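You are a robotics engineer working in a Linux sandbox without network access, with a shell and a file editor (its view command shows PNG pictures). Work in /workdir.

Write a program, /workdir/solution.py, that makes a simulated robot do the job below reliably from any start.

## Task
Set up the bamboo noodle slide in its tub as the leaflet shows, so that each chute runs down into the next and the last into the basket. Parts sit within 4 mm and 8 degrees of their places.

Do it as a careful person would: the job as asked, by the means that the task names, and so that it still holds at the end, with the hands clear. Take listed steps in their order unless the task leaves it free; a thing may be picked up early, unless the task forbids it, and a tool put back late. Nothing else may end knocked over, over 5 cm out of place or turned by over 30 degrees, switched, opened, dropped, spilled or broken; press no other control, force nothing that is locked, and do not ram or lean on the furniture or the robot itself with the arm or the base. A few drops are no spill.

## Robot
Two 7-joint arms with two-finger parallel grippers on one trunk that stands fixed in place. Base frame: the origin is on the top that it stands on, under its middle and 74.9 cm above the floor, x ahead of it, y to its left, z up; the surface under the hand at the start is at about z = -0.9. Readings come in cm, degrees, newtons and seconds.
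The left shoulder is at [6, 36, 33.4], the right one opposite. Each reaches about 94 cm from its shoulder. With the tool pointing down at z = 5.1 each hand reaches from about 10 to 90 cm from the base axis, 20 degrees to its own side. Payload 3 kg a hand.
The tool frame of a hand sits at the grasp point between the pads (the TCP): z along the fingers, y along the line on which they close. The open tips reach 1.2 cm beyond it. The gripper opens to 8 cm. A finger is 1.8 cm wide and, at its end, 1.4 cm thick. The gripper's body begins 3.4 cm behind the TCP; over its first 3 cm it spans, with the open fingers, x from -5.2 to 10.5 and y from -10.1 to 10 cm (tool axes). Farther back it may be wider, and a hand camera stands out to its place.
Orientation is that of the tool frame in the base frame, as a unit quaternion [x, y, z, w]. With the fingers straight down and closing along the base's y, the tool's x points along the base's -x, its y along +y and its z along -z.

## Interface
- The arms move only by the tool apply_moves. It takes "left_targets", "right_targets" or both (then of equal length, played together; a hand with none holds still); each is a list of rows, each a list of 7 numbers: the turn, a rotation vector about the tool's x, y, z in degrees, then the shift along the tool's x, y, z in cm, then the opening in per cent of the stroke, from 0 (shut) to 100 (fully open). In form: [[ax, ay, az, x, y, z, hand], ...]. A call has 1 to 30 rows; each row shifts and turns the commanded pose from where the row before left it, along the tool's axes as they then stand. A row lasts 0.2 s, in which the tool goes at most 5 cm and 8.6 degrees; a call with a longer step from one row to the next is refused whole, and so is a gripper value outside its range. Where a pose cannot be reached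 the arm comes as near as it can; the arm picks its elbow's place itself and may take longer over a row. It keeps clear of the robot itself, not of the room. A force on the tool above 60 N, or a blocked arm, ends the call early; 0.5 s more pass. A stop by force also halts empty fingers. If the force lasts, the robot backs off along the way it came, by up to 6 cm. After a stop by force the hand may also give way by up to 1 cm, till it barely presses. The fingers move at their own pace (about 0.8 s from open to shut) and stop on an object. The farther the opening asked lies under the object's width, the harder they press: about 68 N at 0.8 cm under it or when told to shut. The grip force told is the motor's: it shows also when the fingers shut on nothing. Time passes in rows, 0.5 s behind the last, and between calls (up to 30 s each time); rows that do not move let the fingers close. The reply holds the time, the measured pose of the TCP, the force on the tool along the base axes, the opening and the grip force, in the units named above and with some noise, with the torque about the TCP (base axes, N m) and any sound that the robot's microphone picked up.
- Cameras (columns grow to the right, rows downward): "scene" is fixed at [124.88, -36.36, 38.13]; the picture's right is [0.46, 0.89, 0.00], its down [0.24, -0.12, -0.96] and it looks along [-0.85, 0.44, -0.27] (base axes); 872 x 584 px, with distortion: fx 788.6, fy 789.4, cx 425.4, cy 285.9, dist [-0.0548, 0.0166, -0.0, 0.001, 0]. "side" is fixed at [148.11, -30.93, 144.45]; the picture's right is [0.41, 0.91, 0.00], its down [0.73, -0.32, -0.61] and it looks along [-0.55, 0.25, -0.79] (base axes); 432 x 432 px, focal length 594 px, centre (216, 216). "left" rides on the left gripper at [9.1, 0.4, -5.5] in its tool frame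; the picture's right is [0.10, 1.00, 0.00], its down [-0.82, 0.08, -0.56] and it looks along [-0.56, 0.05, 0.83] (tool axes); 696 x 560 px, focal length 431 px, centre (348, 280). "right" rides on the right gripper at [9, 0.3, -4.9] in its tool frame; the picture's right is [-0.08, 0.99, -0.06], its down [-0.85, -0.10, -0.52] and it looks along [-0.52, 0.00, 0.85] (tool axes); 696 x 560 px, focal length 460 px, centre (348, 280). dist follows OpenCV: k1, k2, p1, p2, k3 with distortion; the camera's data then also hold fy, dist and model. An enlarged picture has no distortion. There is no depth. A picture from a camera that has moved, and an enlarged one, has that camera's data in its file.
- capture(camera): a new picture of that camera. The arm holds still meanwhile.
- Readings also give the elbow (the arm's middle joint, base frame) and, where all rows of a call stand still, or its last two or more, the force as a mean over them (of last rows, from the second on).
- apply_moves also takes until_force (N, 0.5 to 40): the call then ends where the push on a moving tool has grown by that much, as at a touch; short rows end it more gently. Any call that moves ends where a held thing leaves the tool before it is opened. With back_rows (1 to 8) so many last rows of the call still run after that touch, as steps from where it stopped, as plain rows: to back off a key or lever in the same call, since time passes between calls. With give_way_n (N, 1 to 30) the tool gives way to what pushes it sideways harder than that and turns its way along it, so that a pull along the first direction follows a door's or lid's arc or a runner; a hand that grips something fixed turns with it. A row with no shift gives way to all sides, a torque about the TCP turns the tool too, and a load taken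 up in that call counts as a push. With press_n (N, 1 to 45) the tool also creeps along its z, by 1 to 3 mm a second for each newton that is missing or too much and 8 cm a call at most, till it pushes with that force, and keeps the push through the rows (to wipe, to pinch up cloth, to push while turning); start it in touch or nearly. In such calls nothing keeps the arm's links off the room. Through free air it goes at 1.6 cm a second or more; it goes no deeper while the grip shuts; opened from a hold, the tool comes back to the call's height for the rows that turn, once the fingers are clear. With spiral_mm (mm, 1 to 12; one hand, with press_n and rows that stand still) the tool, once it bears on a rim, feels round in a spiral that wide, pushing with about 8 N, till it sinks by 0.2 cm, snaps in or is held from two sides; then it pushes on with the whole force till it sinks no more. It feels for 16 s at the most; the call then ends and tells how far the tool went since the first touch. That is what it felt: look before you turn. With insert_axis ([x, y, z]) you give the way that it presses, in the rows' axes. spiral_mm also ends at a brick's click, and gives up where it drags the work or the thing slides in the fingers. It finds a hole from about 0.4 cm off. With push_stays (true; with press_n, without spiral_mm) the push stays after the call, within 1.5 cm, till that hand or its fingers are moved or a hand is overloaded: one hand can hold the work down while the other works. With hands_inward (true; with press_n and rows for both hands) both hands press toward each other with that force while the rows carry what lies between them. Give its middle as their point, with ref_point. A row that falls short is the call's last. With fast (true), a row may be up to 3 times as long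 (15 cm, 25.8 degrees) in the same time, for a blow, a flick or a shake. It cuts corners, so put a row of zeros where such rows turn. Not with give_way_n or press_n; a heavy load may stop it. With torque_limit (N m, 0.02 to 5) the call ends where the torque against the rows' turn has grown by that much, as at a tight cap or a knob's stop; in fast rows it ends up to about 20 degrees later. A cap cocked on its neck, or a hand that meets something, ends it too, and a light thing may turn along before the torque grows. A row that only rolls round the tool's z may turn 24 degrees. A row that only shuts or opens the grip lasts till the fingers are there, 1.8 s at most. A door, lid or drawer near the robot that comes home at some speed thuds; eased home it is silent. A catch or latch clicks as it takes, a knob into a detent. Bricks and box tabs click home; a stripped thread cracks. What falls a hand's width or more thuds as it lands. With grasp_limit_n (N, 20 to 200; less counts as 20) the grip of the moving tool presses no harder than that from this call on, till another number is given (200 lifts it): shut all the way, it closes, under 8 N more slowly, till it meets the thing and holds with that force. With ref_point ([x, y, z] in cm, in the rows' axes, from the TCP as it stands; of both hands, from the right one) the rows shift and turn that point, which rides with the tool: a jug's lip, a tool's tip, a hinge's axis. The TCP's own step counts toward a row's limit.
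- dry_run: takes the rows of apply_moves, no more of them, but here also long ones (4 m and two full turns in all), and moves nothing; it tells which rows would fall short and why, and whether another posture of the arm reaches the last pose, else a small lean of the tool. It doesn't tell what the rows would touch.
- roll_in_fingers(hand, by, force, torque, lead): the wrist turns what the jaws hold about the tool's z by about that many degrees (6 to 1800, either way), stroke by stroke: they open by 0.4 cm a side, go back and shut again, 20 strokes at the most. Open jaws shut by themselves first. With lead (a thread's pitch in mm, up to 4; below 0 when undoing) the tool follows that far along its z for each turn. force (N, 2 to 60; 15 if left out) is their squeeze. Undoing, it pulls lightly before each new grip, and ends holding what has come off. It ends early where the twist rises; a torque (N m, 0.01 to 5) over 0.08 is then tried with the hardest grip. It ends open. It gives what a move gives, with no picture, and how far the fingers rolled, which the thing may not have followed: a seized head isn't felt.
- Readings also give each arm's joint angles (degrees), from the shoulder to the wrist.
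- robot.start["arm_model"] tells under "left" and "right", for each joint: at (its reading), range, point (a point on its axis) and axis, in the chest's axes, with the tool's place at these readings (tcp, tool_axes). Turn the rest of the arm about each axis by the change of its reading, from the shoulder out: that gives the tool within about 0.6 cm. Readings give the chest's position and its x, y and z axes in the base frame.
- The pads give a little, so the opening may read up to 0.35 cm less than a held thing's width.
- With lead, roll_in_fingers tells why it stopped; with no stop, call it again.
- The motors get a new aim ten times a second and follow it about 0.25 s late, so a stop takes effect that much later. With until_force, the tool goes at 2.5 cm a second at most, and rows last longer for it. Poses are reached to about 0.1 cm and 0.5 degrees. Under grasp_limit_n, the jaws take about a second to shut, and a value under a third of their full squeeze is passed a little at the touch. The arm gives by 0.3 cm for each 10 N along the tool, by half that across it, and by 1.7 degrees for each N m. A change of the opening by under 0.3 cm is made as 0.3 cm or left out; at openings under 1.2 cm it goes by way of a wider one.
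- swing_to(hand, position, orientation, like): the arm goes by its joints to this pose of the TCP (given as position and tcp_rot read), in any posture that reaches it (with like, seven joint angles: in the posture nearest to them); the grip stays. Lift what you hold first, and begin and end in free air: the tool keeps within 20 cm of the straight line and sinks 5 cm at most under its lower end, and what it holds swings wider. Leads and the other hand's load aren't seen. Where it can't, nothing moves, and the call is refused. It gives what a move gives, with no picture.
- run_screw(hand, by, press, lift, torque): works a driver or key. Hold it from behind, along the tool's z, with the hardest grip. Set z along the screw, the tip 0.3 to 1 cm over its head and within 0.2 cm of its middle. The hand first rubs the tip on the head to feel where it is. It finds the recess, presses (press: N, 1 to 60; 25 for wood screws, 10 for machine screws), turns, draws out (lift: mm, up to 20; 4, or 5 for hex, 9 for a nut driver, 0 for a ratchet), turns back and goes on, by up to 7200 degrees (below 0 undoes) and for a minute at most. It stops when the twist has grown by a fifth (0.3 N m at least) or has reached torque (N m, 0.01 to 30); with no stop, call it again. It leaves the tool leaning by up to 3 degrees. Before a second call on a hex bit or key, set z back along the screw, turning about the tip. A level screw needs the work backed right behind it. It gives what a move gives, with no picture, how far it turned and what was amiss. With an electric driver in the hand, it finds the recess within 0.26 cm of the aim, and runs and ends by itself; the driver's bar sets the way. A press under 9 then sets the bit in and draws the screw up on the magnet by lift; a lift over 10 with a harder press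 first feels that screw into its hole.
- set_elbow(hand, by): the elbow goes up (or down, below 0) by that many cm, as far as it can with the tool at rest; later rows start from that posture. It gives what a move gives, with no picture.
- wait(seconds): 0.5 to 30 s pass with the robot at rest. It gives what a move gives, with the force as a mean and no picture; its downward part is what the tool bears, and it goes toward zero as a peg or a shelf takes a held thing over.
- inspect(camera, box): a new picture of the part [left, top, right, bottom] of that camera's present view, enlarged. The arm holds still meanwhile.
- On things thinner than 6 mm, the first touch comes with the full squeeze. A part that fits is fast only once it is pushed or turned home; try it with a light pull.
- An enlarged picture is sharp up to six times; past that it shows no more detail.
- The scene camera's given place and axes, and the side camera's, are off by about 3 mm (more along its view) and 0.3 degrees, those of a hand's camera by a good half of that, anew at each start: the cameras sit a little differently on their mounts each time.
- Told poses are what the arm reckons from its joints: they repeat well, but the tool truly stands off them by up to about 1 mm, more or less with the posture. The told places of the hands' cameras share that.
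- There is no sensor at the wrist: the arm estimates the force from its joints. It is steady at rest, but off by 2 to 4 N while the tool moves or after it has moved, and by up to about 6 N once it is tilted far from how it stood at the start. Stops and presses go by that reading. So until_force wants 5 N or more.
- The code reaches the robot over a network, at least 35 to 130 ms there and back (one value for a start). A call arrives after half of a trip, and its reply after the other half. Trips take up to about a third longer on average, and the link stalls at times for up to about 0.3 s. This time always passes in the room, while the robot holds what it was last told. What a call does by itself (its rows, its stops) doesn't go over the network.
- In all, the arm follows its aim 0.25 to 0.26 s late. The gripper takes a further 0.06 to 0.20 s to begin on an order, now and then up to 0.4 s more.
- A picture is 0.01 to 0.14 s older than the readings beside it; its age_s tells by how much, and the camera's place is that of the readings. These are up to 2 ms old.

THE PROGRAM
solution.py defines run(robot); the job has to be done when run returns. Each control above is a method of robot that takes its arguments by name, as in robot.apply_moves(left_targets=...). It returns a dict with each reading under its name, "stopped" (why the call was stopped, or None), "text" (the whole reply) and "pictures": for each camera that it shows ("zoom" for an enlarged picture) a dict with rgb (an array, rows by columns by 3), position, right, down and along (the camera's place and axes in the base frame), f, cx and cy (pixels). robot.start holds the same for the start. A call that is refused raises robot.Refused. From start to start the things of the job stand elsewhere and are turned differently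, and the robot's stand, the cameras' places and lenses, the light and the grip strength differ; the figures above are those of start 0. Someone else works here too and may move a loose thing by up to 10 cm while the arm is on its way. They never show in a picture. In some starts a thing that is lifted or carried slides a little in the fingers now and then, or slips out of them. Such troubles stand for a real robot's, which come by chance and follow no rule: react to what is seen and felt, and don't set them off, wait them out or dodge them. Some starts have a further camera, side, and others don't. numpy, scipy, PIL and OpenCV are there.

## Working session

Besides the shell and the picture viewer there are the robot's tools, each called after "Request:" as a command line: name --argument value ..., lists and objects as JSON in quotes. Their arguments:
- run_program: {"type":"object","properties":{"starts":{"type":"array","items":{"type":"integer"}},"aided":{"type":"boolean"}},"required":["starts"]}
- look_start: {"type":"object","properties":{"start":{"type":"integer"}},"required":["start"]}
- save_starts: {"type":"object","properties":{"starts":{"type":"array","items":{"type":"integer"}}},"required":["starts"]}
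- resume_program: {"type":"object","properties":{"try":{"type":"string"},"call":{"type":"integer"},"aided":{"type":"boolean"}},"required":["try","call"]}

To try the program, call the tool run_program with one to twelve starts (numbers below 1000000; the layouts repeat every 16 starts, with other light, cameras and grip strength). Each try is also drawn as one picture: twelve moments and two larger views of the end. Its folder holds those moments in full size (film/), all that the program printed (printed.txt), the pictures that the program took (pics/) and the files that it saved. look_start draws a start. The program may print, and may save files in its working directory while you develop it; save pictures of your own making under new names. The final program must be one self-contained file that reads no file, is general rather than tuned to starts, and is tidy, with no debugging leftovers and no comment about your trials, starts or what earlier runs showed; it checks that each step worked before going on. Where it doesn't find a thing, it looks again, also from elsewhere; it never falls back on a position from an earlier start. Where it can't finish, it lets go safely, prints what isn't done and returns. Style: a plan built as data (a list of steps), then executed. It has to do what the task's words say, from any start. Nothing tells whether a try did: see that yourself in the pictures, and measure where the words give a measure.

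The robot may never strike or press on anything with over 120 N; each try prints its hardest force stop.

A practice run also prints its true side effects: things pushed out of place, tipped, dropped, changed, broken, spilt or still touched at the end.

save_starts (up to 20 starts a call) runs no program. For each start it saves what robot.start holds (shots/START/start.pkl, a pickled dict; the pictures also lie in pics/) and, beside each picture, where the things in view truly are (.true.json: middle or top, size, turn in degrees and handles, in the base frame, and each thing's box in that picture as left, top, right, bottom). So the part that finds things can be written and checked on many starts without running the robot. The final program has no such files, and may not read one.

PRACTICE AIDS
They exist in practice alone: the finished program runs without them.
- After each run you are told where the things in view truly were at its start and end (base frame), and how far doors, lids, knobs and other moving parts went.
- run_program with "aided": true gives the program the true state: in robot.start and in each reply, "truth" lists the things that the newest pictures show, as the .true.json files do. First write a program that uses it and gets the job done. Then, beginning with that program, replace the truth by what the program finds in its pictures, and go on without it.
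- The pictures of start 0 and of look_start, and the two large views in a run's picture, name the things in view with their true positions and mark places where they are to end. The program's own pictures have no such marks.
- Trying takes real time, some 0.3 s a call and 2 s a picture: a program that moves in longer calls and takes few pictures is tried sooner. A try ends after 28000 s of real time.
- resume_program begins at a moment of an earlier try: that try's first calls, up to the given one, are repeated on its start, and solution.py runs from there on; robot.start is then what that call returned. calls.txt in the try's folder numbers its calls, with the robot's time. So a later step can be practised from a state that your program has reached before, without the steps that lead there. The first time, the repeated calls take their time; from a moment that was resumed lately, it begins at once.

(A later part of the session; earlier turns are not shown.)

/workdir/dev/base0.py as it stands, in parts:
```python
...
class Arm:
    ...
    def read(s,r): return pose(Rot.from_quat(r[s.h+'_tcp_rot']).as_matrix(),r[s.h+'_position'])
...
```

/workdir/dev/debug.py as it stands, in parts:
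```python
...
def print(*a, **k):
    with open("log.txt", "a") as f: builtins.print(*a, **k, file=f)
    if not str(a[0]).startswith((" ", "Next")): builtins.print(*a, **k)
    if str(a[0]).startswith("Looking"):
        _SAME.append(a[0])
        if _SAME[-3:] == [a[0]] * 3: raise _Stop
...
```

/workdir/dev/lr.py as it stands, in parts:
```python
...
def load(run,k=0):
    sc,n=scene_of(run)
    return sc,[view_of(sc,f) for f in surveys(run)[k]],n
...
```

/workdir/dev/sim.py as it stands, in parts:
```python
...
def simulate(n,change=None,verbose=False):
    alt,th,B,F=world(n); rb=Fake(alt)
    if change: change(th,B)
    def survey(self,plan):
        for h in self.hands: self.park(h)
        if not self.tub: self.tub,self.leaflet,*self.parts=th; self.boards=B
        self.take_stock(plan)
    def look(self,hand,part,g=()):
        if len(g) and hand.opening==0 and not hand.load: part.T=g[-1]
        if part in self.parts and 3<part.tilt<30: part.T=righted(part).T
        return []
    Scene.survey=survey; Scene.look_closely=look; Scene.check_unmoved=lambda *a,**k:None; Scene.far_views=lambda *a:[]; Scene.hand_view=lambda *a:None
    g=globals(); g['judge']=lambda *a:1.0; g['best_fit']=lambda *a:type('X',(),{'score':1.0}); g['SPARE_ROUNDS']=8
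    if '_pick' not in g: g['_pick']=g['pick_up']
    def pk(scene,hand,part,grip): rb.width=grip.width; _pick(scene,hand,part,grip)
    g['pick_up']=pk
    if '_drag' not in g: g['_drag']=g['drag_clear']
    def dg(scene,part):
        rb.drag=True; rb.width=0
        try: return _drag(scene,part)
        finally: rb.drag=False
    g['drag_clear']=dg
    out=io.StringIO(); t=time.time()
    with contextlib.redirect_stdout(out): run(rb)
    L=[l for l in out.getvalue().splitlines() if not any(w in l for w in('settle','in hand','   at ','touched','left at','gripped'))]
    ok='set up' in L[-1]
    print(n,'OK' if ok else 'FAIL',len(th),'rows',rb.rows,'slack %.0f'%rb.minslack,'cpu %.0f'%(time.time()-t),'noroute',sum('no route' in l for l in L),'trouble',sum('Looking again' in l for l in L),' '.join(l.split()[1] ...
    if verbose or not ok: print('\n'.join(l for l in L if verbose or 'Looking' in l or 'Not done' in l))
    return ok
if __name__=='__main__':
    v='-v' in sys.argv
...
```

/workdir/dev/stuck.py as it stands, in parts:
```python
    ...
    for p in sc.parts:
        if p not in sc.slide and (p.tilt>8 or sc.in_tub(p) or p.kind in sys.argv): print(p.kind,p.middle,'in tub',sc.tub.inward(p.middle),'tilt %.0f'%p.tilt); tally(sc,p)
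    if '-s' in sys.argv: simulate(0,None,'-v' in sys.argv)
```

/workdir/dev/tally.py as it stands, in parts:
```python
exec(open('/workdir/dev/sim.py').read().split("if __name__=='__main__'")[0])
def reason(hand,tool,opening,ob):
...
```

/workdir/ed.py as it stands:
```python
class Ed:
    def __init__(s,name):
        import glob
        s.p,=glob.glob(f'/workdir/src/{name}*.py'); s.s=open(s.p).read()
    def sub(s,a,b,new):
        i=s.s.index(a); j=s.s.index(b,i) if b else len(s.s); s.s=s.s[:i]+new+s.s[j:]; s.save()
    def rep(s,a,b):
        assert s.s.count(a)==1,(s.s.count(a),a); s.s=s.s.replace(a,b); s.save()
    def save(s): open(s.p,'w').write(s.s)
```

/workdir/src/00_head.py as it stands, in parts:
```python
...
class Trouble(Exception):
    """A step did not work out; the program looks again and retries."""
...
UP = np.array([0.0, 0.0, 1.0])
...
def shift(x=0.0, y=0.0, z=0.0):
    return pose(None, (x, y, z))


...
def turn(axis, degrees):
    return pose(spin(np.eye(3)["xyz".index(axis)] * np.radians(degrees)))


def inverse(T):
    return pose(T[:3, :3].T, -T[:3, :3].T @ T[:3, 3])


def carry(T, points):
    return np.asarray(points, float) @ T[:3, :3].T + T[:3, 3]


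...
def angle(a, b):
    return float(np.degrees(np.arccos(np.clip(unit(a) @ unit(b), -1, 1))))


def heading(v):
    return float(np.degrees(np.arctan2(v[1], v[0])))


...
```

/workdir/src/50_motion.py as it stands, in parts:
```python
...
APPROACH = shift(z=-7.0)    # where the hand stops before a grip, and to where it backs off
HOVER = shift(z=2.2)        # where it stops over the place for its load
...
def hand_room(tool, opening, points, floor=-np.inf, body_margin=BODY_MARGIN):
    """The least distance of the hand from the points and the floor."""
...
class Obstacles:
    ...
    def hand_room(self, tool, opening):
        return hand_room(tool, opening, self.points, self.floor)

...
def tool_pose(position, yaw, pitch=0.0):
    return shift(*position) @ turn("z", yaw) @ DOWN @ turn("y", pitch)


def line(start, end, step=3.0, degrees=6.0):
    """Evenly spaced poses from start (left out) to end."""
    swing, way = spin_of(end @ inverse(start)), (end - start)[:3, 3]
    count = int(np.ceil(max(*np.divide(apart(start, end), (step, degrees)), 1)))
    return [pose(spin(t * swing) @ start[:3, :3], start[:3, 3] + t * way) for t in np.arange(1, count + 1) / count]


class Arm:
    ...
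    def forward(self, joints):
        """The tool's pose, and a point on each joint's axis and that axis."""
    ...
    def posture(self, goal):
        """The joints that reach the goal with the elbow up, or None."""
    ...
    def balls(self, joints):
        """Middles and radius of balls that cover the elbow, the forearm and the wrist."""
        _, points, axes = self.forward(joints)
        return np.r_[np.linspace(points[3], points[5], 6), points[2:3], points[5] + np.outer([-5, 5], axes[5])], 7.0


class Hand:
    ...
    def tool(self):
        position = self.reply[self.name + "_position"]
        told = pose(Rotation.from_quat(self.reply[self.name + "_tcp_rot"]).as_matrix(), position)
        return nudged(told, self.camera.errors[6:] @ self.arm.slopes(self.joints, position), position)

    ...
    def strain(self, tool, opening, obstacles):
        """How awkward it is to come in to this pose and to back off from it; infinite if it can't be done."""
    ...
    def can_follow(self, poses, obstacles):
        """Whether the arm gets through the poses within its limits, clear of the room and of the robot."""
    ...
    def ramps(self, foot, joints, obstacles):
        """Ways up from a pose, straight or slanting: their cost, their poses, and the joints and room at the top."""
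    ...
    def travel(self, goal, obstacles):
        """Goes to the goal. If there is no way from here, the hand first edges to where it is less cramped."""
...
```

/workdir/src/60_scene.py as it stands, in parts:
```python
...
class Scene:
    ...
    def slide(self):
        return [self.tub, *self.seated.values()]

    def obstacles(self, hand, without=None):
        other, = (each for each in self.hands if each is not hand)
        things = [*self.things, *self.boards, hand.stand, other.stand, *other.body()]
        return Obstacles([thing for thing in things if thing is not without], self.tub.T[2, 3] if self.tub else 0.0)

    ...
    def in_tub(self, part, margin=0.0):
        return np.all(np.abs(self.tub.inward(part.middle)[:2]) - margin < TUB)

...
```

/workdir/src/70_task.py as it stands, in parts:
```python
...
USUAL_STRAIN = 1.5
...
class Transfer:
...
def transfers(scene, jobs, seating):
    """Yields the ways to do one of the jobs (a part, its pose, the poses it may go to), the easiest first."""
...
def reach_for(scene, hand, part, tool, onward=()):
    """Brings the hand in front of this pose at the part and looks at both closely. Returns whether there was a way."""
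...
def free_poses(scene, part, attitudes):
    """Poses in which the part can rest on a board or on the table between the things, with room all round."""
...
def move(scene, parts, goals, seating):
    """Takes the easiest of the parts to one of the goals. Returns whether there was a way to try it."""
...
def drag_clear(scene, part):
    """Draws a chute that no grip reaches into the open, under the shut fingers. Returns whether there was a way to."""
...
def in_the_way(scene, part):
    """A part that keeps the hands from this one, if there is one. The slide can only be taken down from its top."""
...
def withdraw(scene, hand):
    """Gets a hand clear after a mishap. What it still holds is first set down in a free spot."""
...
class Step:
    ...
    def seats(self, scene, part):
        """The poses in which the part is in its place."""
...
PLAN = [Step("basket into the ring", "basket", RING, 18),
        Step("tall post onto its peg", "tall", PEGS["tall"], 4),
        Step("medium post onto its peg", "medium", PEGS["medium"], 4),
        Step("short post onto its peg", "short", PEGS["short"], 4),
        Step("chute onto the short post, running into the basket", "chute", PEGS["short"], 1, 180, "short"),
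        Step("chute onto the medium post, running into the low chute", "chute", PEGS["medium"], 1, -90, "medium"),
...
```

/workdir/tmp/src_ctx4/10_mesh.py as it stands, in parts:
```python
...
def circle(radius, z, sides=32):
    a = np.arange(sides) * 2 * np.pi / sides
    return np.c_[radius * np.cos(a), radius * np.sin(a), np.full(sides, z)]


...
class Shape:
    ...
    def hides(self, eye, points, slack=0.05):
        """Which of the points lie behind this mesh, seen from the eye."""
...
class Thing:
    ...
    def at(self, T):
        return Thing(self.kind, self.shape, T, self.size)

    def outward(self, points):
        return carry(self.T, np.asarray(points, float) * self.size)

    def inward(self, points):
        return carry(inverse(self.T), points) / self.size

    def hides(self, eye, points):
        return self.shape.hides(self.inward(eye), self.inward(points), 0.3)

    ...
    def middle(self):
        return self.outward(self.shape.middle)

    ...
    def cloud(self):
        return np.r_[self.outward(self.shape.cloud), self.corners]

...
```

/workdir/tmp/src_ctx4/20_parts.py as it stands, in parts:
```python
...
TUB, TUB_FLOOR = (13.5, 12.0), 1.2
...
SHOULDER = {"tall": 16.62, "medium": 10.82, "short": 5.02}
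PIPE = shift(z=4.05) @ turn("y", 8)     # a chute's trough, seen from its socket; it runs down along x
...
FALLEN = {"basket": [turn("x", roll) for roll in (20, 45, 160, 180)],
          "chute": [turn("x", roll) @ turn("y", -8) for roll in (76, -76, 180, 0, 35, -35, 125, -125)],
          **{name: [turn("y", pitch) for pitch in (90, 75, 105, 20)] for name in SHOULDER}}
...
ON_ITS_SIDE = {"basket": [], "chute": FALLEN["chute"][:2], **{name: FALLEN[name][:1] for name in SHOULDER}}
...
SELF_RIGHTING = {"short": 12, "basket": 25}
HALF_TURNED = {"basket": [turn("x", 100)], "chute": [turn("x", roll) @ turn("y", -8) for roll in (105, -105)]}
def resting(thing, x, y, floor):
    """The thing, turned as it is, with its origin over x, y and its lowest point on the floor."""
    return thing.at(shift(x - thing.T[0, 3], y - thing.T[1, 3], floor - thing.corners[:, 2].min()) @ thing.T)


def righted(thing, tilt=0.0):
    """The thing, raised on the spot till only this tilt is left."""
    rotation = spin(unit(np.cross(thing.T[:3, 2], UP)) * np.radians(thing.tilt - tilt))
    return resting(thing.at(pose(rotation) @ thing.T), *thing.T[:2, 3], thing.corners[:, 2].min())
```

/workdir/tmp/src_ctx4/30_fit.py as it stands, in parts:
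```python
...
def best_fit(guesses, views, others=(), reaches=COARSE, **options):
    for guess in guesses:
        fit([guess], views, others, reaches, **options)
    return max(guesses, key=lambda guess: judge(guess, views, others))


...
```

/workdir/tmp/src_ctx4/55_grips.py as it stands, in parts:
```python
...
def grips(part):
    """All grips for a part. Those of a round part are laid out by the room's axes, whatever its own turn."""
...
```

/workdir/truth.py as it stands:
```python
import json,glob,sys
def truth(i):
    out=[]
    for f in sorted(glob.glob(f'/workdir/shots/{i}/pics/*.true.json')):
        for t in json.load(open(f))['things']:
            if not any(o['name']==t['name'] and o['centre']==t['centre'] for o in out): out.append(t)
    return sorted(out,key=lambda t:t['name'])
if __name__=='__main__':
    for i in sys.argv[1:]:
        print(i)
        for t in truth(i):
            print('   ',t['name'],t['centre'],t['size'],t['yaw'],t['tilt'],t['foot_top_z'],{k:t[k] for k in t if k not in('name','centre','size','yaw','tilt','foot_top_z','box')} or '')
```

```bash
cd /workdir && cat > tmp/e4.py <<'EOF'
import sys; sys.path.insert(0,'/workdir')
from ed import Ed
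e=Ed('40')
e.rep('''def find_parts(''','''def possible(part, tub, leaflet):
    """Whether a part can be there: it isn't sunk into the table or the tub, nor behind the leaflet's face."""
    corners = tub.inward(part.corners)
    floor = TUB_FLOOR * np.all(np.abs(corners[:, :2]) < TUB, axis=1)
    return np.all(corners[:, 2] > floor - 0.9) and not leaflet.hides(part.middle + [30, 0, 100], part.middle[None])[0]


def find_parts(''')
e.rep('''        doubtful += [best_fit([guess], views, [tub, leaflet, *parts]) for guess in guesses]
''','''        doubtful += [guess for guess in guesses if possible(best_fit([guess], views, [tub, leaflet, *parts]), tub, leaflet)]
''')
e=Ed('50')
e.sub('''        """How awkward it is to come in''','''        reach = np.linalg.norm(tool''','''        """How awkward it is to come in to this pose and to back off from it; infinite if it can't be done.

        A loaded hand gets some grace, since a load never sits in the fingers quite as planned.
        """
        most_lean, least_room, least_slack = (67, 0.05, 3) if self.load else (62, 0.15, 6)
        lean = angle(tool[:3, 2], -UP)
        if lean > most_lean or (room := obstacles.hand_room(tool, opening)) < least_room:
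            return np.inf
        postures = [self.arm.posture(T) for T in (tool, tool @ APPROACH)]
        slack = min(map(self.arm.slack, postures))
        if slack < least_slack or min(obstacles.room(*self.arm.balls(joints)) for joints in postures) < 3 * least_room:
            return np.inf
        room = min(room, *(obstacles.hand_room(T, opening) for T in [HOVER @ tool, *line(tool, tool @ APPROACH, 2.4)]))
        if room < least_room:
            return np.inf
''')
e.sub('''    def route(self''','''    def travel(''','''    def crossings(self, pairs, obstacles, margin, leeway):
        """Yields the ways over pairs of ramps that keep this margin between the ramps' tops."""
        for (_, up, first, room0), (_, down, last, room1) in pairs:
            if min(room0, room1) < margin:
                continue
            marks = [up[-1], *self.arm.sweep(first, last, leeway), down[-1]]
            if all(self.room(tool, obstacles) >= margin for tool in marks):
                across = [tool for a, b in zip(marks, marks[1:]) for tool in line(a, b, 2.0 if self.load else 3.0)]
                if all(self.room(tool, obstacles) >= margin for tool in across):
                    yield up + up[-1:] + across + down[::-1]

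    def route(self, goal, obstacles, beyond=()):
        """A way up, across and down to the goal, from which the poses beyond can be followed too; or None.

        If it can be, a load is kept near the straight line, and so over the table.
        """
        end = self.arm.posture(goal)
        if self.arm.slack(end) < 0:
            return None
        pairs = itertools.product(self.ramps(self.aim, self.joints, obstacles), self.ramps(goal, end, obstacles))
        pairs = sorted(pairs, key=lambda pair: pair[0][0] + pair[1][0])
        for leeway, margin in itertools.product((7, np.inf) if self.load else (np.inf,), (2.5, 1.0)):
            for poses in itertools.islice(self.crossings(pairs, obstacles, margin, leeway), 6):
                if self.can_follow(poses + list(beyond), obstacles):
                    return poses
        return None

''')
e.rep('''    def slack(self, joints):''','''    def sweep(self, first, last, leeway):
        """The tool's poses between two postures as the joints turn evenly, drawn in to this near the straight line."""
        tools = np.array([self.forward(q)[0] for q in np.linspace(first, last, int(np.abs(last - first).max() / 10) + 2)])
        bulge = tools[:, :3, 3] - np.linspace(tools[0, :3, 3], tools[-1, :3, 3], len(tools))
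        tools[:, :3, 3] -= bulge * max(0, 1 - leeway / (np.linalg.norm(bulge, axis=1).max() + 1e-6))
        return tools[1:-1]

    def slack(self, joints):''')
e=Ed('70')
e.rep('''            if (grip.firm or not seating) and start[2] @ grip.T[:, 2] < -0.4:
''','''            if (grip.firm or not seating) and max(start[2] @ grip.T[:, 2], np.min(ups @ grip.T[:, 2], initial=0)) < -0.4:
''')
e.rep('''    for part, start, goals in jobs:
''','''    for part, start, goals in jobs:
        ups = np.reshape(goals, (-1, 4, 4))[:, 2]
''')
e.rep("for part in parts if goals], seating)","for part in parts], seating)")
e.rep("(1 / 25, 1 / 200))","(1 / 25, 1 / 100))")
e.sub('''def stopovers(''','''def move(''','''def standing_up(part, poses):
    """The jobs of standing the part up where it would lie in each of these poses."""
    return [(part, T, [righted(part.at(T), SELF_RIGHTING.get(part.kind, 0)).T]) for T in poses]


def stopovers(scene, part):
    """Yields lists of poses to set a part down in for a new grip: upright, else as near to that as can be."""
    yield free_poses(scene, part, [righted(part, min(part.tilt, SELF_RIGHTING.get(part.kind, 0))).T])
    lying = handy_poses(scene, standing_up(part, free_poses(scene, part, ON_ITS_SIDE[part.kind])), 400)
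    yield lying[:12]
    yield lying[12:]
    yield free_poses(scene, part, HALF_TURNED.get(part.kind, []) if part.tilt > 115 else [])


''')
e.rep('''def handy_poses(''','''def within_grasp(scene, part):
    return any(transfers(scene, [(part, part.T, [part.T])], False))


def handy_poses(''')
e.rep("if not any(transfers(bare, [(part, part.T, [part.T])], False)):","if not within_grasp(bare, part):")
e.sub('''    jobs = []
    for way in carry(turn''','''    starts = [(hand.strain''','''    ends = []
    for way in carry(turn("z", heading(along)), circle(1, 0, 36)):
        if -0.55 < way @ chute.T[:3, :3] @ PIPE[:3, 2] < 0.2:               # drawn sideways, it would roll
            free = [min(each.room(core + way * far) for each in obstacles.values()) > 0.3 for far in range(1, 16)]
            ends += [shift(*way * far) @ chute.T for far in range(3, 16, 3)
                     if all(free[:far]) and scene.inland(chute.middle + way * far) > -5]
    tips = chute.outward(carry(PIPE, np.outer([0, 2.5, -2.5, 5, -5], [1, 0, 0]))) + UP * (2.25 * chute.size + 1.3)
    tools = [tool_pose(tip, yaw, pitch) for tip in tips for yaw in range(0, 360, 12) for pitch in (0, 15, -15)]
''')
e.rep('''    for end in handy_poses(scene, jobs, 200):''','''    anyhow = [] if within_grasp(scene, chute) else [(chute, T, [T]) for T in ends]
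    for end in handy_poses(scene, standing_up(chute, ends), 100) + handy_poses(scene, anyhow, 300):''')
e.rep('''                or any(drag_clear(scene, part) for part in parts))''','''                or any(drag_clear(scene, part) for part in parts)
                or any(move(scene, [part], free_poses(scene, part, [part.T]), False) for part in parts))''')
e.rep('''    hull = cv2.convexHull(np.float32(points))
    inside, room = np.array([cv2.pointPolygonTest(hull, tuple(spot), True) for spot in grid]), steps.query(grid)[0]
''','''    inside, room = scene.inland(grid), steps.query(grid)[0]
''')
e=Ed('60')
e.rep('''    def still_seated(''','''    def inland(self, points):
        """How far the points are inside the outline of all that stands on the table, where the table is sure to be."""
        sides = ConvexHull(np.concatenate([thing.corners[:, :2] for thing in self.things + self.boards])).equations
        return -np.max(points[..., :2] @ sides[:, :2].T + sides[:, 2], axis=-1)

    def still_seated(''')
Ed('00').rep("import cKDTree","import ConvexHull, cKDTree")
EOF
python3 tmp/e4.py; cat > dev/mc.py <<'EOF'
"""random fallen parts: mc.py first count [kind]"""
exec(open('/workdir/dev/sim.py').read().split("if __name__")[0])
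def make(seed,kind):
    rng=np.random.default_rng(seed)
    def change(th,B):
        sc=type('S',(),{})(); sc.tub=th[0]; sc.slide=[th[0]]; loose=th[2:]
        k=rng.choice([i for i,s in enumerate(PLAN) if s.kind==kind or kind=='post' and s.kind in SHOULDER])
        for st in PLAN[:k+1]:
            c=[p for p in loose if p.kind==st.kind]; c=[p for p in c if p.tilt<8] or c; p=c[rng.integers(len(c))]; loose.remove(p)
            if st is not PLAN[k]: p.T=st.seats(sc,p)[0]; sc.slide.append(p)
        z=th[0].T[2,3]; others=np.concatenate([t.cloud for t in th+B if t is not p]); tree=cKDTree(others); home=p.middle
        while True:
            xy=home[:2]+(th[0].middle-home)[:2]*rng.choice([0,0,rng.random()])+rng.normal(0,5,2)
            A=FALLEN[p.kind][rng.choice([0,1,2],p=[.42,.42,.16])] if p.kind=='chute' else FALLEN[p.kind][0 if p.kind!='basket' else 3]
            T=turn('z',rng.random()*360)@A
            for f in (0,.8,1.2*p.size):
                q=resting(p.at(T),*xy,z+f); c=q.cloud[q.cloud[:,2]>z+f+.55]
                if tree.query(c)[0].min()>.45 and possible(q,th[0],th[1]) and q.cloud[:,0].min()>17: break
            else: continue
            p.T=q.T; print('seed',seed,'step',k,p.middle.round(0),'tilt %.0f'%p.tilt,end=' '); return
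    return int(rng.integers(16)),change
kind=next((a for a in sys.argv if a in('post','basket')),'chute')
for seed in range(int(sys.argv[1]),int(sys.argv[1])+int(sys.argv[2])): simulate(*make(seed,kind),'-v' in sys.argv)
EOF
python3 - <<'EOF'
p='/workdir/dev/sim.py'; s=open(p).read()
s=s.replace("""        return []
    Scene.survey""","""        if len(g)==2 and not hand.load and part.kind=='chute' and 100<part.tilt<110: part.T=righted(part,76).T
        if len(g)==2 and not hand.load and part.kind=='basket' and 95<part.tilt<105: part.T=righted(part,45).T
        return []
    Scene.survey""").replace("l.split()[1][0]+':'+l.split()[2][0]+l.split('cost ')[1].split()[0] for","'DRAG' if 'drag' in l else l.split()[1][0]+(':' if 'STOP' not in l else '~')+l.split()[2][0]+l.split('cost ')[1].split('.')[0] for").replace("len(th),'rows',rb.rows,'slack %.0f'%rb.minslack,","").replace("'noroute'","'nr'").replace("'trouble',sum","'tr',sum").replace("for l in L if verbose or 'Looking' in l or 'Not done' in l)","for l in (L if verbose else dict.fromkeys(L)) if verbose or 'Looking' in l)").replace("g['SPARE_ROUNDS']=8","g['SPARE_ROUNDS']=6")
open(p,'w').write(s)
EOF
export OMP_NUM_THREADS=1 OPENBLAS_NUM_THREADS=1; (timeout 570 python3 dev/mc.py 0 25 > tmp/a.txt 2>&1 & timeout 570 python3 dev/mc.py 25 25 > tmp/b.txt 2>&1; wait); cat tmp/a.txt tmp/b.txt | sed 's/  */ /g'
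```

```text
seed 0 step 5 [40. 45. 2.] tilt 172 13 OK cpu 14 nr 0 tr 0 l~c10 l~c8 r~c10 r:c3 l~c13 l~c10 r:c3
seed 1 step 5 [58. 39. 3.] tilt 76 7 OK cpu 5 nr 0 tr 0 l~c10 l:c3 l:c4
seed 2 step 4 [38. 55. 2.] tilt 76 13 OK cpu 10 nr 0 tr 0 l:c3 l~c9 r:c3 l~c13 l~c10 r:c3
seed 3 step 4 [67. 42. 1.] tilt 76 12 OK cpu 5 nr 0 tr 0 l:c4 l:c7 l~c10 l:c4
seed 4 step 6 [63. 39. 3.] tilt 76 11 OK cpu 4 nr 0 tr 0 l~c10 r:c3
seed 5 step 6 [63. 20. 2.] tilt 76 10 OK cpu 12 nr 0 tr 0 l~c9 r~c10 r~c13 r:c3
seed 6 step 5 [32. 41. 1.] tilt 76 7 OK cpu 6 nr 0 tr 0 l:c3 l~c9 r~c10 r:c3
seed 7 step 5 [37. 34. 3.] tilt 76 15 OK cpu 7 nr 0 tr 0 l~c13 l:c3 r~c9 r:c3
seed 8 step 4 [71. 43. 3.] tilt 76 11 OK cpu 7 nr 0 tr 0 l:c5 l:c3 l~c9 l~c11 r:c3
seed 9 step 6 [45. 28. 2.] tilt 76 6 OK cpu 5 nr 2 tr 0 l~c9 r~c10 r:c4 r:c4 r:c4
seed 10 step 6 [35. 51. 2.] tilt 76 12 OK cpu 6 nr 3 tr 0 l~c9 r:c3 r:c3 r:c4 r:c4
seed 11 step 4 [35. 36. 2.] tilt 172 2 OK cpu 11 nr 0 tr 0 l:c4 l:c3 l~c8 l~c7 l~c11 r:c3
seed 12 step 4 [49. 34. 3.] tilt 76 9 OK cpu 5 nr 0 tr 0 l:c4 l:c3 l~c9 l:c3
seed 13 step 6 [38. 36. 2.] tilt 76 14 OK cpu 15 nr 0 tr 0 l~c8 DRAG l~c9 l:c4
seed 14 step 6 [39. 44. 2.] tilt 76 2 OK cpu 1 nr 0 tr 0 l~c9 l:c4
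seed 15 step 6 [34. 24. 2.] tilt 76 14 OK cpu 24 nr 0 tr 0 DRAG l~c8 l~c9 r~c9 r:c3
seed 16 step 5 [64. 33. 2.] tilt 172 8 OK cpu 8 nr 0 tr 0 l:c4 l~c9 l~c9 r~c10 r:c3
seed 17 step 6 [47. 23. 3.] tilt 76 11 OK cpu 4 nr 0 tr 0 l~c8 l~c11 r:c3
seed 18 step 5 [71. 14. 2.] tilt 76 14 OK cpu 18 nr 0 tr 0 l~c11 l:c4 l~c8 l~c8 l~c10 r:c3
seed 19 step 5 [37. 28. 2.] tilt 76 9 OK cpu 4 nr 0 tr 0 l:c3 l~c12 r:c3
seed 20 step 4 [48. 36. 2.] tilt 76 14 OK cpu 22 nr 0 tr 0 l:c4 l~c10 r:c3 l~c8 l~c8 l~c10 r:c3
seed 21 step 6 [56. 49. 2.] tilt 76 4 OK cpu 5 nr 0 tr 0 l~c10 r:c4
seed 22 step 5 [50. 53. 2.] tilt 76 12 OK cpu 4 nr 0 tr 0 l:c7 l~c9 r:c3
seed 23 step 6 [49. 36. 2.] tilt 76 0 OK cpu 6 nr 0 tr 0 l~c8 r~c10 r:c3
seed 24 step 4 [28. 29. 1.] tilt 76 6 OK cpu 8 nr 1 tr 0 r~c9 l:c3 l:c4 r~c10 r:c4 r:c4
seed 25 step 4 [38. 35. 3.] tilt 76 8 OK cpu 7 nr 0 tr 0 l:c5 r:c5 l~c10 r:c3
seed 26 step 5 [49. 53. 2.] tilt 76 13 OK cpu 9 nr 0 tr 0 l~c9 r:c3 l~c13 l~c10 r:c3
seed 27 step 6 [31. 38. 2.] tilt 76 0 OK cpu 3 nr 0 tr 0 l~c11 r:c3
seed 28 step 6 [57. 29. 2.] tilt 76 10 OK cpu 5 nr 0 tr 0 l~c9 r:c3
seed 29 step 4 [64. 39. 2.] tilt 76 14 OK cpu 22 nr 0 tr 0 l:c3 l~c11 r:c3 l~c8 l~c8 l~c10 r:c3
seed 30 step 4 [35. 31. 2.] tilt 172 1 OK cpu 11 nr 0 tr 0 l~c9 l:c5 l:c3 l~c10 l~c10 l:c3
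seed 31 step 6 [30. 37. 2.] tilt 172 8 OK cpu 7 nr 0 tr 0 l~c9 r~c8 r~c10 r:c3
seed 32 step 4 [70. 35. 3.] tilt 76 14 OK cpu 16 nr 0 tr 0 l:c4 l~c8 l~c12 r:c3 DRAG l~c10 r:c3
seed 33 step 5 [66. 27. 2.] tilt 76 14 OK cpu 24 nr 0 tr 0 DRAG l~c10 l:c3 l~c8 l~c8 l~c10 r:c3
seed 34 step 4 [62. 43. 3.] tilt 76 1 OK cpu 6 nr 0 tr 0 l:c4 r:c4 l~c9 r:c3
seed 35 step 5 [57. 45. 3.] tilt 76 1 OK cpu 5 nr 0 tr 0 l:c3 l~c8 l~c11 l:c3
seed 36 step 4 [48. 47. 2.] tilt 76 6 OK cpu 10 nr 3 tr 0 l:c3 r:c11 l~c10 r:c8 r:c9 r:c9 r:c10
seed 37 step 6 [56. 24. 3.] tilt 76 2 OK cpu 5 nr 0 tr 0 l~c8 r~c10 l:c3
seed 38 step 5 [34. 32. 2.] tilt 76 3 OK cpu 14 nr 0 tr 0 DRAG l~c13 l:c3 l~c10 r:c3
seed 39 step 5 [34. 42. 3.] tilt 76 15 OK cpu 4 nr 0 tr 0 l:c3 l~c9 r:c3
seed 40 step 6 [41. 32. 3.] tilt 76 8 OK cpu 3 nr 0 tr 0 l~c13 r:c3
seed 41 step 6 [60. 32. 2.] tilt 76 10 OK cpu 6 nr 0 tr 0 l~c10 r:c4
seed 42 step 6 [29. 27. 2.] tilt 76 1 OK cpu 25 nr 0 tr 7 l~c10 l~c12 l~c18 l~c28 l~c42 l~c60 l~c82 l~c108 r:c7
seed 43 step 5 [59. 25. 2.] tilt 172 8 OK cpu 5 nr 0 tr 0 l~c10 r:c4 r~c9 r:c3
seed 44 step 4 [42. 29. 2.] tilt 76 10 OK cpu 8 nr 0 tr 0 l:c5 l:c3 l~c10 r~c10 r:c3
seed 45 step 5 [50. 29. 3.] tilt 76 14 OK cpu 20 nr 0 tr 0 l~c9 r:c3 l~c8 l~c8 l~c10 r:c3
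seed 46 step 6 [35. 31. 3.] tilt 76 8 OK cpu 6 nr 0 tr 0 r~c8 r~c10 r:c3
seed 47 step 6 [51. 31. 3.] tilt 76 1 OK cpu 5 nr 0 tr 0 l~c8 l~c10 l:c3
seed 48 step 5 [40. 30. 3.] tilt 76 2 OK cpu 7 nr 0 tr 0 l~c10 l:c3 r~c10 r:c3
seed 49 step 5 [60. 45. 2.] tilt 172 0 OK cpu 9 nr 0 tr 0 l:c4 l~c8 l~c8 r~c11 r:c3
```

```bash
cd /workdir && export OMP_NUM_THREADS=1 OPENBLAS_NUM_THREADS=1; python3 dev/sim.py 14 -v | tail -12; cat > tmp/t.py <<'EOF'
import sys
sys.argv=['',42,0]
exec(open('/workdir/dev/mc.py').read())
_c=carry_to
def carry_to(scene,hand,goals):
    ob=scene.obstacles(hand); held=inverse(hand.load.T)
    S=[hand.strain(t,hand.grip.opening,ob) for t in np.reshape(goals,(-1,4,4))@held]
    print(np.sort(S)[:4],'room',hand.room(hand.aim,ob),ob.hand_room(hand.aim,2),'J',hand.joints,'balls',ob.room(*hand.arm.balls(hand.joints)),[(r[1][-1][:3,3].round().tolist(),round(float(r[3]),1)) for r in hand.ramps(hand.aim,hand.joints,ob)],file=sys.stderr); sys.exit()
simulate(*make(42,'chute'))
EOF
python3 tmp/t.py
```

```text
   reach left chute [36.5 31.8  1.7] cost 8.4 grip 455 [ 0.  -0.8  0.3] lean 14 open 4.3 STOPOVER
   carry strain 3.5 rows 17 top 9
Next: chute onto the tall post, running into the middle chute.
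   reach left chute [49.2 25.2  2.3] cost 8.7 grip 455 [ 0.  -0.8  0.3] lean 14 open 4.3 STOPOVER
   carry strain 3.3 rows 17 top 9
Next: chute onto the tall post, running into the middle chute.
   reach left chute [52.  25.9  2.3] cost 10.9 grip 453 [-8.4  0.   5.6] lean 42 open 2.0 STOPOVER
   carry strain 5.8 rows 62 top 42
Next: chute onto the tall post, running into the middle chute.
   reach right chute [ 56.  -27.9   3.4] cost 3.1 grip 0 [-2.   0.   4.4] lean 8 open 6.6 
   carry strain 4.0 rows 44 top 29
The slide is set up.
seed 42 step 6 [29. 27.  2.] tilt 76 [2.25 2.64 2.81 2.89] room 0.2806075212183595 0.6724208987117208 J [-23.84  12.22  19.59 158.7    3.22  51.32   6.89] balls 4.0 [([28.0, 35.0, 5.0], 0.3)]
```

```bash
cd /workdir && cat > tmp/e5.py <<'EOF'
import sys; sys.path.insert(0,'/workdir')
from ed import Ed
e=Ed('50')
e.rep('''        backward = foot[:3, 2]''','''        straight = 2 * (self.room(shift(z=2) @ foot, obstacles) >= snug)
        backward = foot[:3, 2]''')
e.rep("(rise - 2) * slant","(rise - straight) * slant")
e=Ed('70')
e.sub('''def transfers(''','''def reach_for(''','''def transfers(scene, jobs, seating, limit=HARD, each_once=False):
    """Yields the ways to do one of the jobs (a part, its pose, the poses it may go to), the easiest first."""
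    queue, order, done, obstacles = [], itertools.count(), set(), functools.cache(scene.obstacles)
    for job, (part, start, goals) in enumerate(jobs):
        ups = np.reshape(goals, (-1, 4, 4))[:, 2]
        for number, grip in enumerate(grips(part.at(start))):
            if (grip.firm or not seating) and start[2] @ grip.T[:, 2] < -0.4 and np.any(ups @ grip.T[:, 2] < -0.4):
                queue += [(grip.cost, next(order), job, [[start], goals], Transfer(part, start, hand, number, grip))
                          for hand in scene.hands]
    heapq.heapify(queue)
    while queue and queue[0][0] < limit:
        cost, _, job, ends, way = heapq.heappop(queue)
        if each_once and job in done:
            continue
        if ends:
            strain = min(way.hand.strain(T @ way.grip.T, way.grip.opening, obstacles(way.hand, way.part)) for T in ends[0])
            heapq.heappush(queue, (cost + strain - USUAL_STRAIN, next(order), job, ends[1:], way))
        else:
            way.cost = cost + 3  # DEBUG
            done.add(job)
            yield way


def within_grasp(scene, part):
    return any(transfers(scene, [(part, part.T, [part.T])], False))


def handy_poses(scene, jobs, seating=False, limit=HARD):
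    """The starting poses of those jobs that can be done, the easiest first."""
    return [way.start for way in transfers(scene, jobs, seating, limit, each_once=True)]


''')
e.rep('''USUAL_STRAIN = 1.5
''','''USUAL_STRAIN = 1.5
EASY, HARD = 3.5, 14.0      # costs of a transfer: that of its grip, and the strain at both ends beyond the usual
''')
e.sub('''def stopovers(''','''    yield lying[:12]''','''def stopovers(scene, part, seats):
    """Yields lists of poses to set a part down in for a new grip: upright, else as near to that as can be."""
    upright = free_poses(scene, part, [righted(part, min(part.tilt, SELF_RIGHTING.get(part.kind, 0))).T])
    if part.kind == "chute":
        yield handy_poses(scene, [(part, T, seats) for T in upright], True, EASY)
    yield upright
    lying = handy_poses(scene, standing_up(part, free_poses(scene, part, ON_ITS_SIDE[part.kind])))
''')
e.rep('''    yield lying[:12]
    yield lying[12:]''','''    yield lying[:len(lying) // 2]
    yield lying[len(lying) // 2:]''')
e.rep("handy_poses(scene, standing_up(chute, ends), 100) + handy_poses(scene, anyhow, 300)","handy_poses(scene, standing_up(chute, ends)) + handy_poses(scene, anyhow)")
e.rep('''    for way in itertools.islice(transfers(scene, [(part, part.T, goals) for part in parts], seating), 25):''',
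'''    ways = transfers(scene, [(part, part.T, goals) for part in parts], seating, np.inf if seating else HARD)
    for way in itertools.islice(ways, 25):''')
e.rep("range(min(4, len(grid)))","range(min(8, len(grid)))")
e.rep("axis=1) < 12, kind","axis=1) < 10, kind")
e.sub('''def work_on(''','''def withdraw(''','''def advance(scene, step, parts):
    """Seats one of the parts if the step calls for it, or else gets one to stand free. Returns whether it had a way."""
    due = [part for part in parts if part.kind == step.kind and part not in scene.slide]
    seats = step.seats(scene, due[0]) if due else []
    if move(scene, due, seats, True):
        return True
    free = [part for part in parts if within_grasp(scene, part)]
    return (any(move(scene, [part], poses, False) for part in free for poses in stopovers(scene, part, seats))
            or any(drag_clear(scene, part) for part in parts if part.kind == "chute" and 55 < part.tilt < 135)
            or any(move(scene, [part], free_poses(scene, part, [part.T]), False) for part in free))


def work_on(scene, step):
    """Makes one move toward the step: with a part that has fallen near the tub, with its own, or with one in the way."""
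    loose = [part for part in scene.parts if part not in scene.slide]
    strays = [part for part in loose if scene.in_tub(part, 12 * (part.tilt > 30))]
    for parts in (strays, [part for part in loose if part.kind == step.kind and part not in strays]):
        if advance(scene, step, parts) or any(advance(scene, step, in_the_way(scene, part)) for part in parts):
            return
    for hand in scene.hands:
        hand.mishaps.clear()
    raise Trouble("its part is out of sight or out of reach")


''')
e.rep(''' if part.kind == "chute" and 55 < part.tilt < 135 else ():''',':')
EOF
python3 tmp/e5.py; export OMP_NUM_THREADS=1 OPENBLAS_NUM_THREADS=1; (timeout 570 python3 dev/mc.py 5 16 > tmp/a.txt 2>&1 & timeout 570 python3 dev/mc.py 32 16 > tmp/b.txt 2>&1; wait); cat tmp/a.txt tmp/b.txt | sed 's/  */ /g; s/seed //; s/step.*tilt//'
```

```text
5  76 10 OK cpu 12 nr 0 tr 0 l~c10 r~c9 l:c4
6  76 7 OK cpu 17 nr 0 tr 0 l:c3 l~c9 r~c10 r:c3
7  76 15 OK cpu 10 nr 0 tr 0 l~c13 l:c3 r~c9 r:c3
8  76 11 OK cpu 12 nr 0 tr 0 l:c5 l:c3 l~c10 r~c10 r:c3
9  76 6 OK cpu 9 nr 0 tr 0 l~c10 r~c10 r:c4
10  76 12 OK cpu 6 nr 0 tr 0 l~c9 l:c5
11  172 2 OK cpu 15 nr 0 tr 0 l:c4 l:c3 l~c8 l~c7 l~c10 l:c3
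12  76 9 OK cpu 8 nr 0 tr 0 l:c4 l:c3 l~c9 l:c5
13  76 14 OK cpu 8 nr 0 tr 0 l~c8 l~c11 r:c3
14  76 2 OK cpu 7 nr 0 tr 0 l~c9 l:c4
15  76 14 OK cpu 18 nr 0 tr 0 DRAG l~c8 l~c9 l:c3
16  172 8 OK cpu 15 nr 0 tr 0 l:c4 l~c9 l~c7 l~c10 l:c3
17  76 11 OK cpu 8 nr 0 tr 0 l~c12 r~c10 r:c3
18  76 14 OK cpu 14 nr 0 tr 0 l~c10 l:c3 l~c8 r~c10 r:c3
19  76 9 OK cpu 6 nr 0 tr 0 l:c3 l~c12 r:c3
20  76 14 OK cpu 20 nr 0 tr 0 l:c4 l~c10 r:c3 l~c8 r~c10 r:c3
32  76 14 OK cpu 26 nr 0 tr 0 l:c4 l~c8 l~c12 r:c3 DRAG l~c10 l:c3
33  76 14 OK cpu 25 nr 0 tr 0 l~c8 r~c10 r:c3 DRAG l~c10 l:c3
34  76 1 OK cpu 12 nr 0 tr 0 l:c4 r:c4 l~c9 r:c3
35  76 1 OK cpu 10 nr 0 tr 0 l:c3 l~c8 l~c10 l:c3
36  76 6 OK cpu 9 nr 0 tr 0 l:c3 r:c11 l~c9 l:c4
37  76 2 OK cpu 9 nr 0 tr 0 l~c8 r~c9 l:c3
38  76 3 OK cpu 21 nr 0 tr 0 DRAG l~c13 l:c3 r~c10 r:c3
39  76 15 OK cpu 5 nr 0 tr 0 l:c3 l~c9 r:c3
40  76 8 OK cpu 4 nr 0 tr 0 l~c13 l:c4
41  76 10 OK cpu 7 nr 0 tr 0 l~c10 r:c4
42  76 1 OK cpu 6 nr 0 tr 1 l~c11 r:c6
43  172 8 OK cpu 15 nr 0 tr 0 l~c9 l~c8 r:c4 r~c10 r:c3
44  76 10 OK cpu 13 nr 0 tr 0 l:c5 l:c3 l~c8 l~c10 r:c3
45  76 14 OK cpu 13 nr 0 tr 0 l~c9 l:c3 l~c8 r~c10 r:c3
46  76 8 OK cpu 10 nr 0 tr 0 r~c8 r~c10 r:c3
47  76 1 OK cpu 12 nr 0 tr 0 l~c8 r~c10 r:c4
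```

```bash
cd /workdir && export OMP_NUM_THREADS=1 OPENBLAS_NUM_THREADS=1; (timeout 570 python3 dev/mc.py 0 14 post > tmp/a.txt 2>&1 & (timeout 270 python3 dev/mc.py 32 6 basket; timeout 300 python3 dev/mc.py 32 8 post) > tmp/b.txt 2>&1; wait); cat tmp/a.txt tmp/b.txt | sed 's/  */ /g; s/seed //; s/[lr]:c.*//'
```

```text
0 step 2 [ 43. -14. 2.] tilt 90 13 OK cpu 19 nr 0 tr 0 r~m8 r:m3 r:s4 
1 step 2 [ 50. -16. 2.] tilt 90 7 OK cpu 9 nr 0 tr 0 r~m8 r:m3 r:s4 
2 step 1 [ 24. -15. 1.] tilt 90 Traceback (most recent call last):
 File "/workdir/dev/mc.py", line 23, in <module>
 for in range(int(sys.argv[1]),int(sys.argv[1])+int(sys.argv[2])): simulate(*make(seed,kind),'-v' in sys.argv)
 ~~~~~~~~^^^^^^^^^^^^^^^^^^^^^^^^^^^^^^^^^^^
 File "<string>", line 80, in simulate
 File "<string>", line 80, in <genexpr>
IndexError: list index out of range
32 step 0 [ 56. -19. 3.] tilt 180 14 FAIL cpu 27 nr 0 tr 0 r~b6 r~b7 r~b7 r~b8 r~t4 r:b3 l:t2 l:m3 r:s3 

33 step 0 [ 60. -20. 3.] tilt 180 14 OK cpu 19 nr 0 tr 0 r~b6 r~b7 l~m3 r:b3 r:t3 l:m3 r:s3 
34 step 0 [ 73. -24. 2.] tilt 180 1 OK cpu 15 nr 0 tr 0 r~b6 l~b8 r:b3 l:t3 l:m3 r:s4 
35 step 0 [ 66. -23. 3.] tilt 180 1 OK cpu 12 nr 0 tr 0 r~b6 r~b7 r:b3 l:t3 l:m3 r:s4 
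36 step 0 [ 64. -16. 2.] tilt 180 6 OK cpu 15 nr 0 tr 0 r~b6 r~b6 r~b7 r:b4 l:t3 l:m3 l:s4 
37 step 0 [56. 6. 3.] tilt 180 2 OK cpu 16 nr 0 tr 0 r~b6 r~b7 l~t3 r:b3 l:t3 l:m3 r:s4 
32 step 1 [ 41. -41. 2.] tilt 90 14 OK cpu 24 nr 0 tr 0 r~t5 r:t8 l:m3 r:s3 
33 step 2 [ 55. -30. 2.] tilt 90 14 OK cpu 23 nr 1 tr 0 r~m4 l:m8 r:m9 r:s3 
34 step 1 [ 43. -30. 3.] tilt 90 1 OK cpu 12 nr 0 tr 0 r:t7 l:m3 r:s4 
35 step 2 [ 62. -14. 3.] tilt 90 1 OK cpu 16 nr 0 tr 0 r~m5 l:m9 r:s4 
36 step 1 [41. -6. 1.] tilt 90 6 OK cpu 16 nr 0 tr 0 l~t9 l:t8 l:m3 l:s4 
37 step 3 [ 45. -25. 2.] tilt 90 2 OK cpu 16 nr 0 tr 0 l~s6 r:s3 
38 step 2 [40. -7. 2.] tilt 90 3 OK cpu 9 nr 0 tr 0 l:m10 r:s4 
39 step 2 [ 47. -17. 2.] tilt 90 15 OK cpu 16 nr 0 tr 0 r~m8 r:m3 r~s6 r:s4 
```

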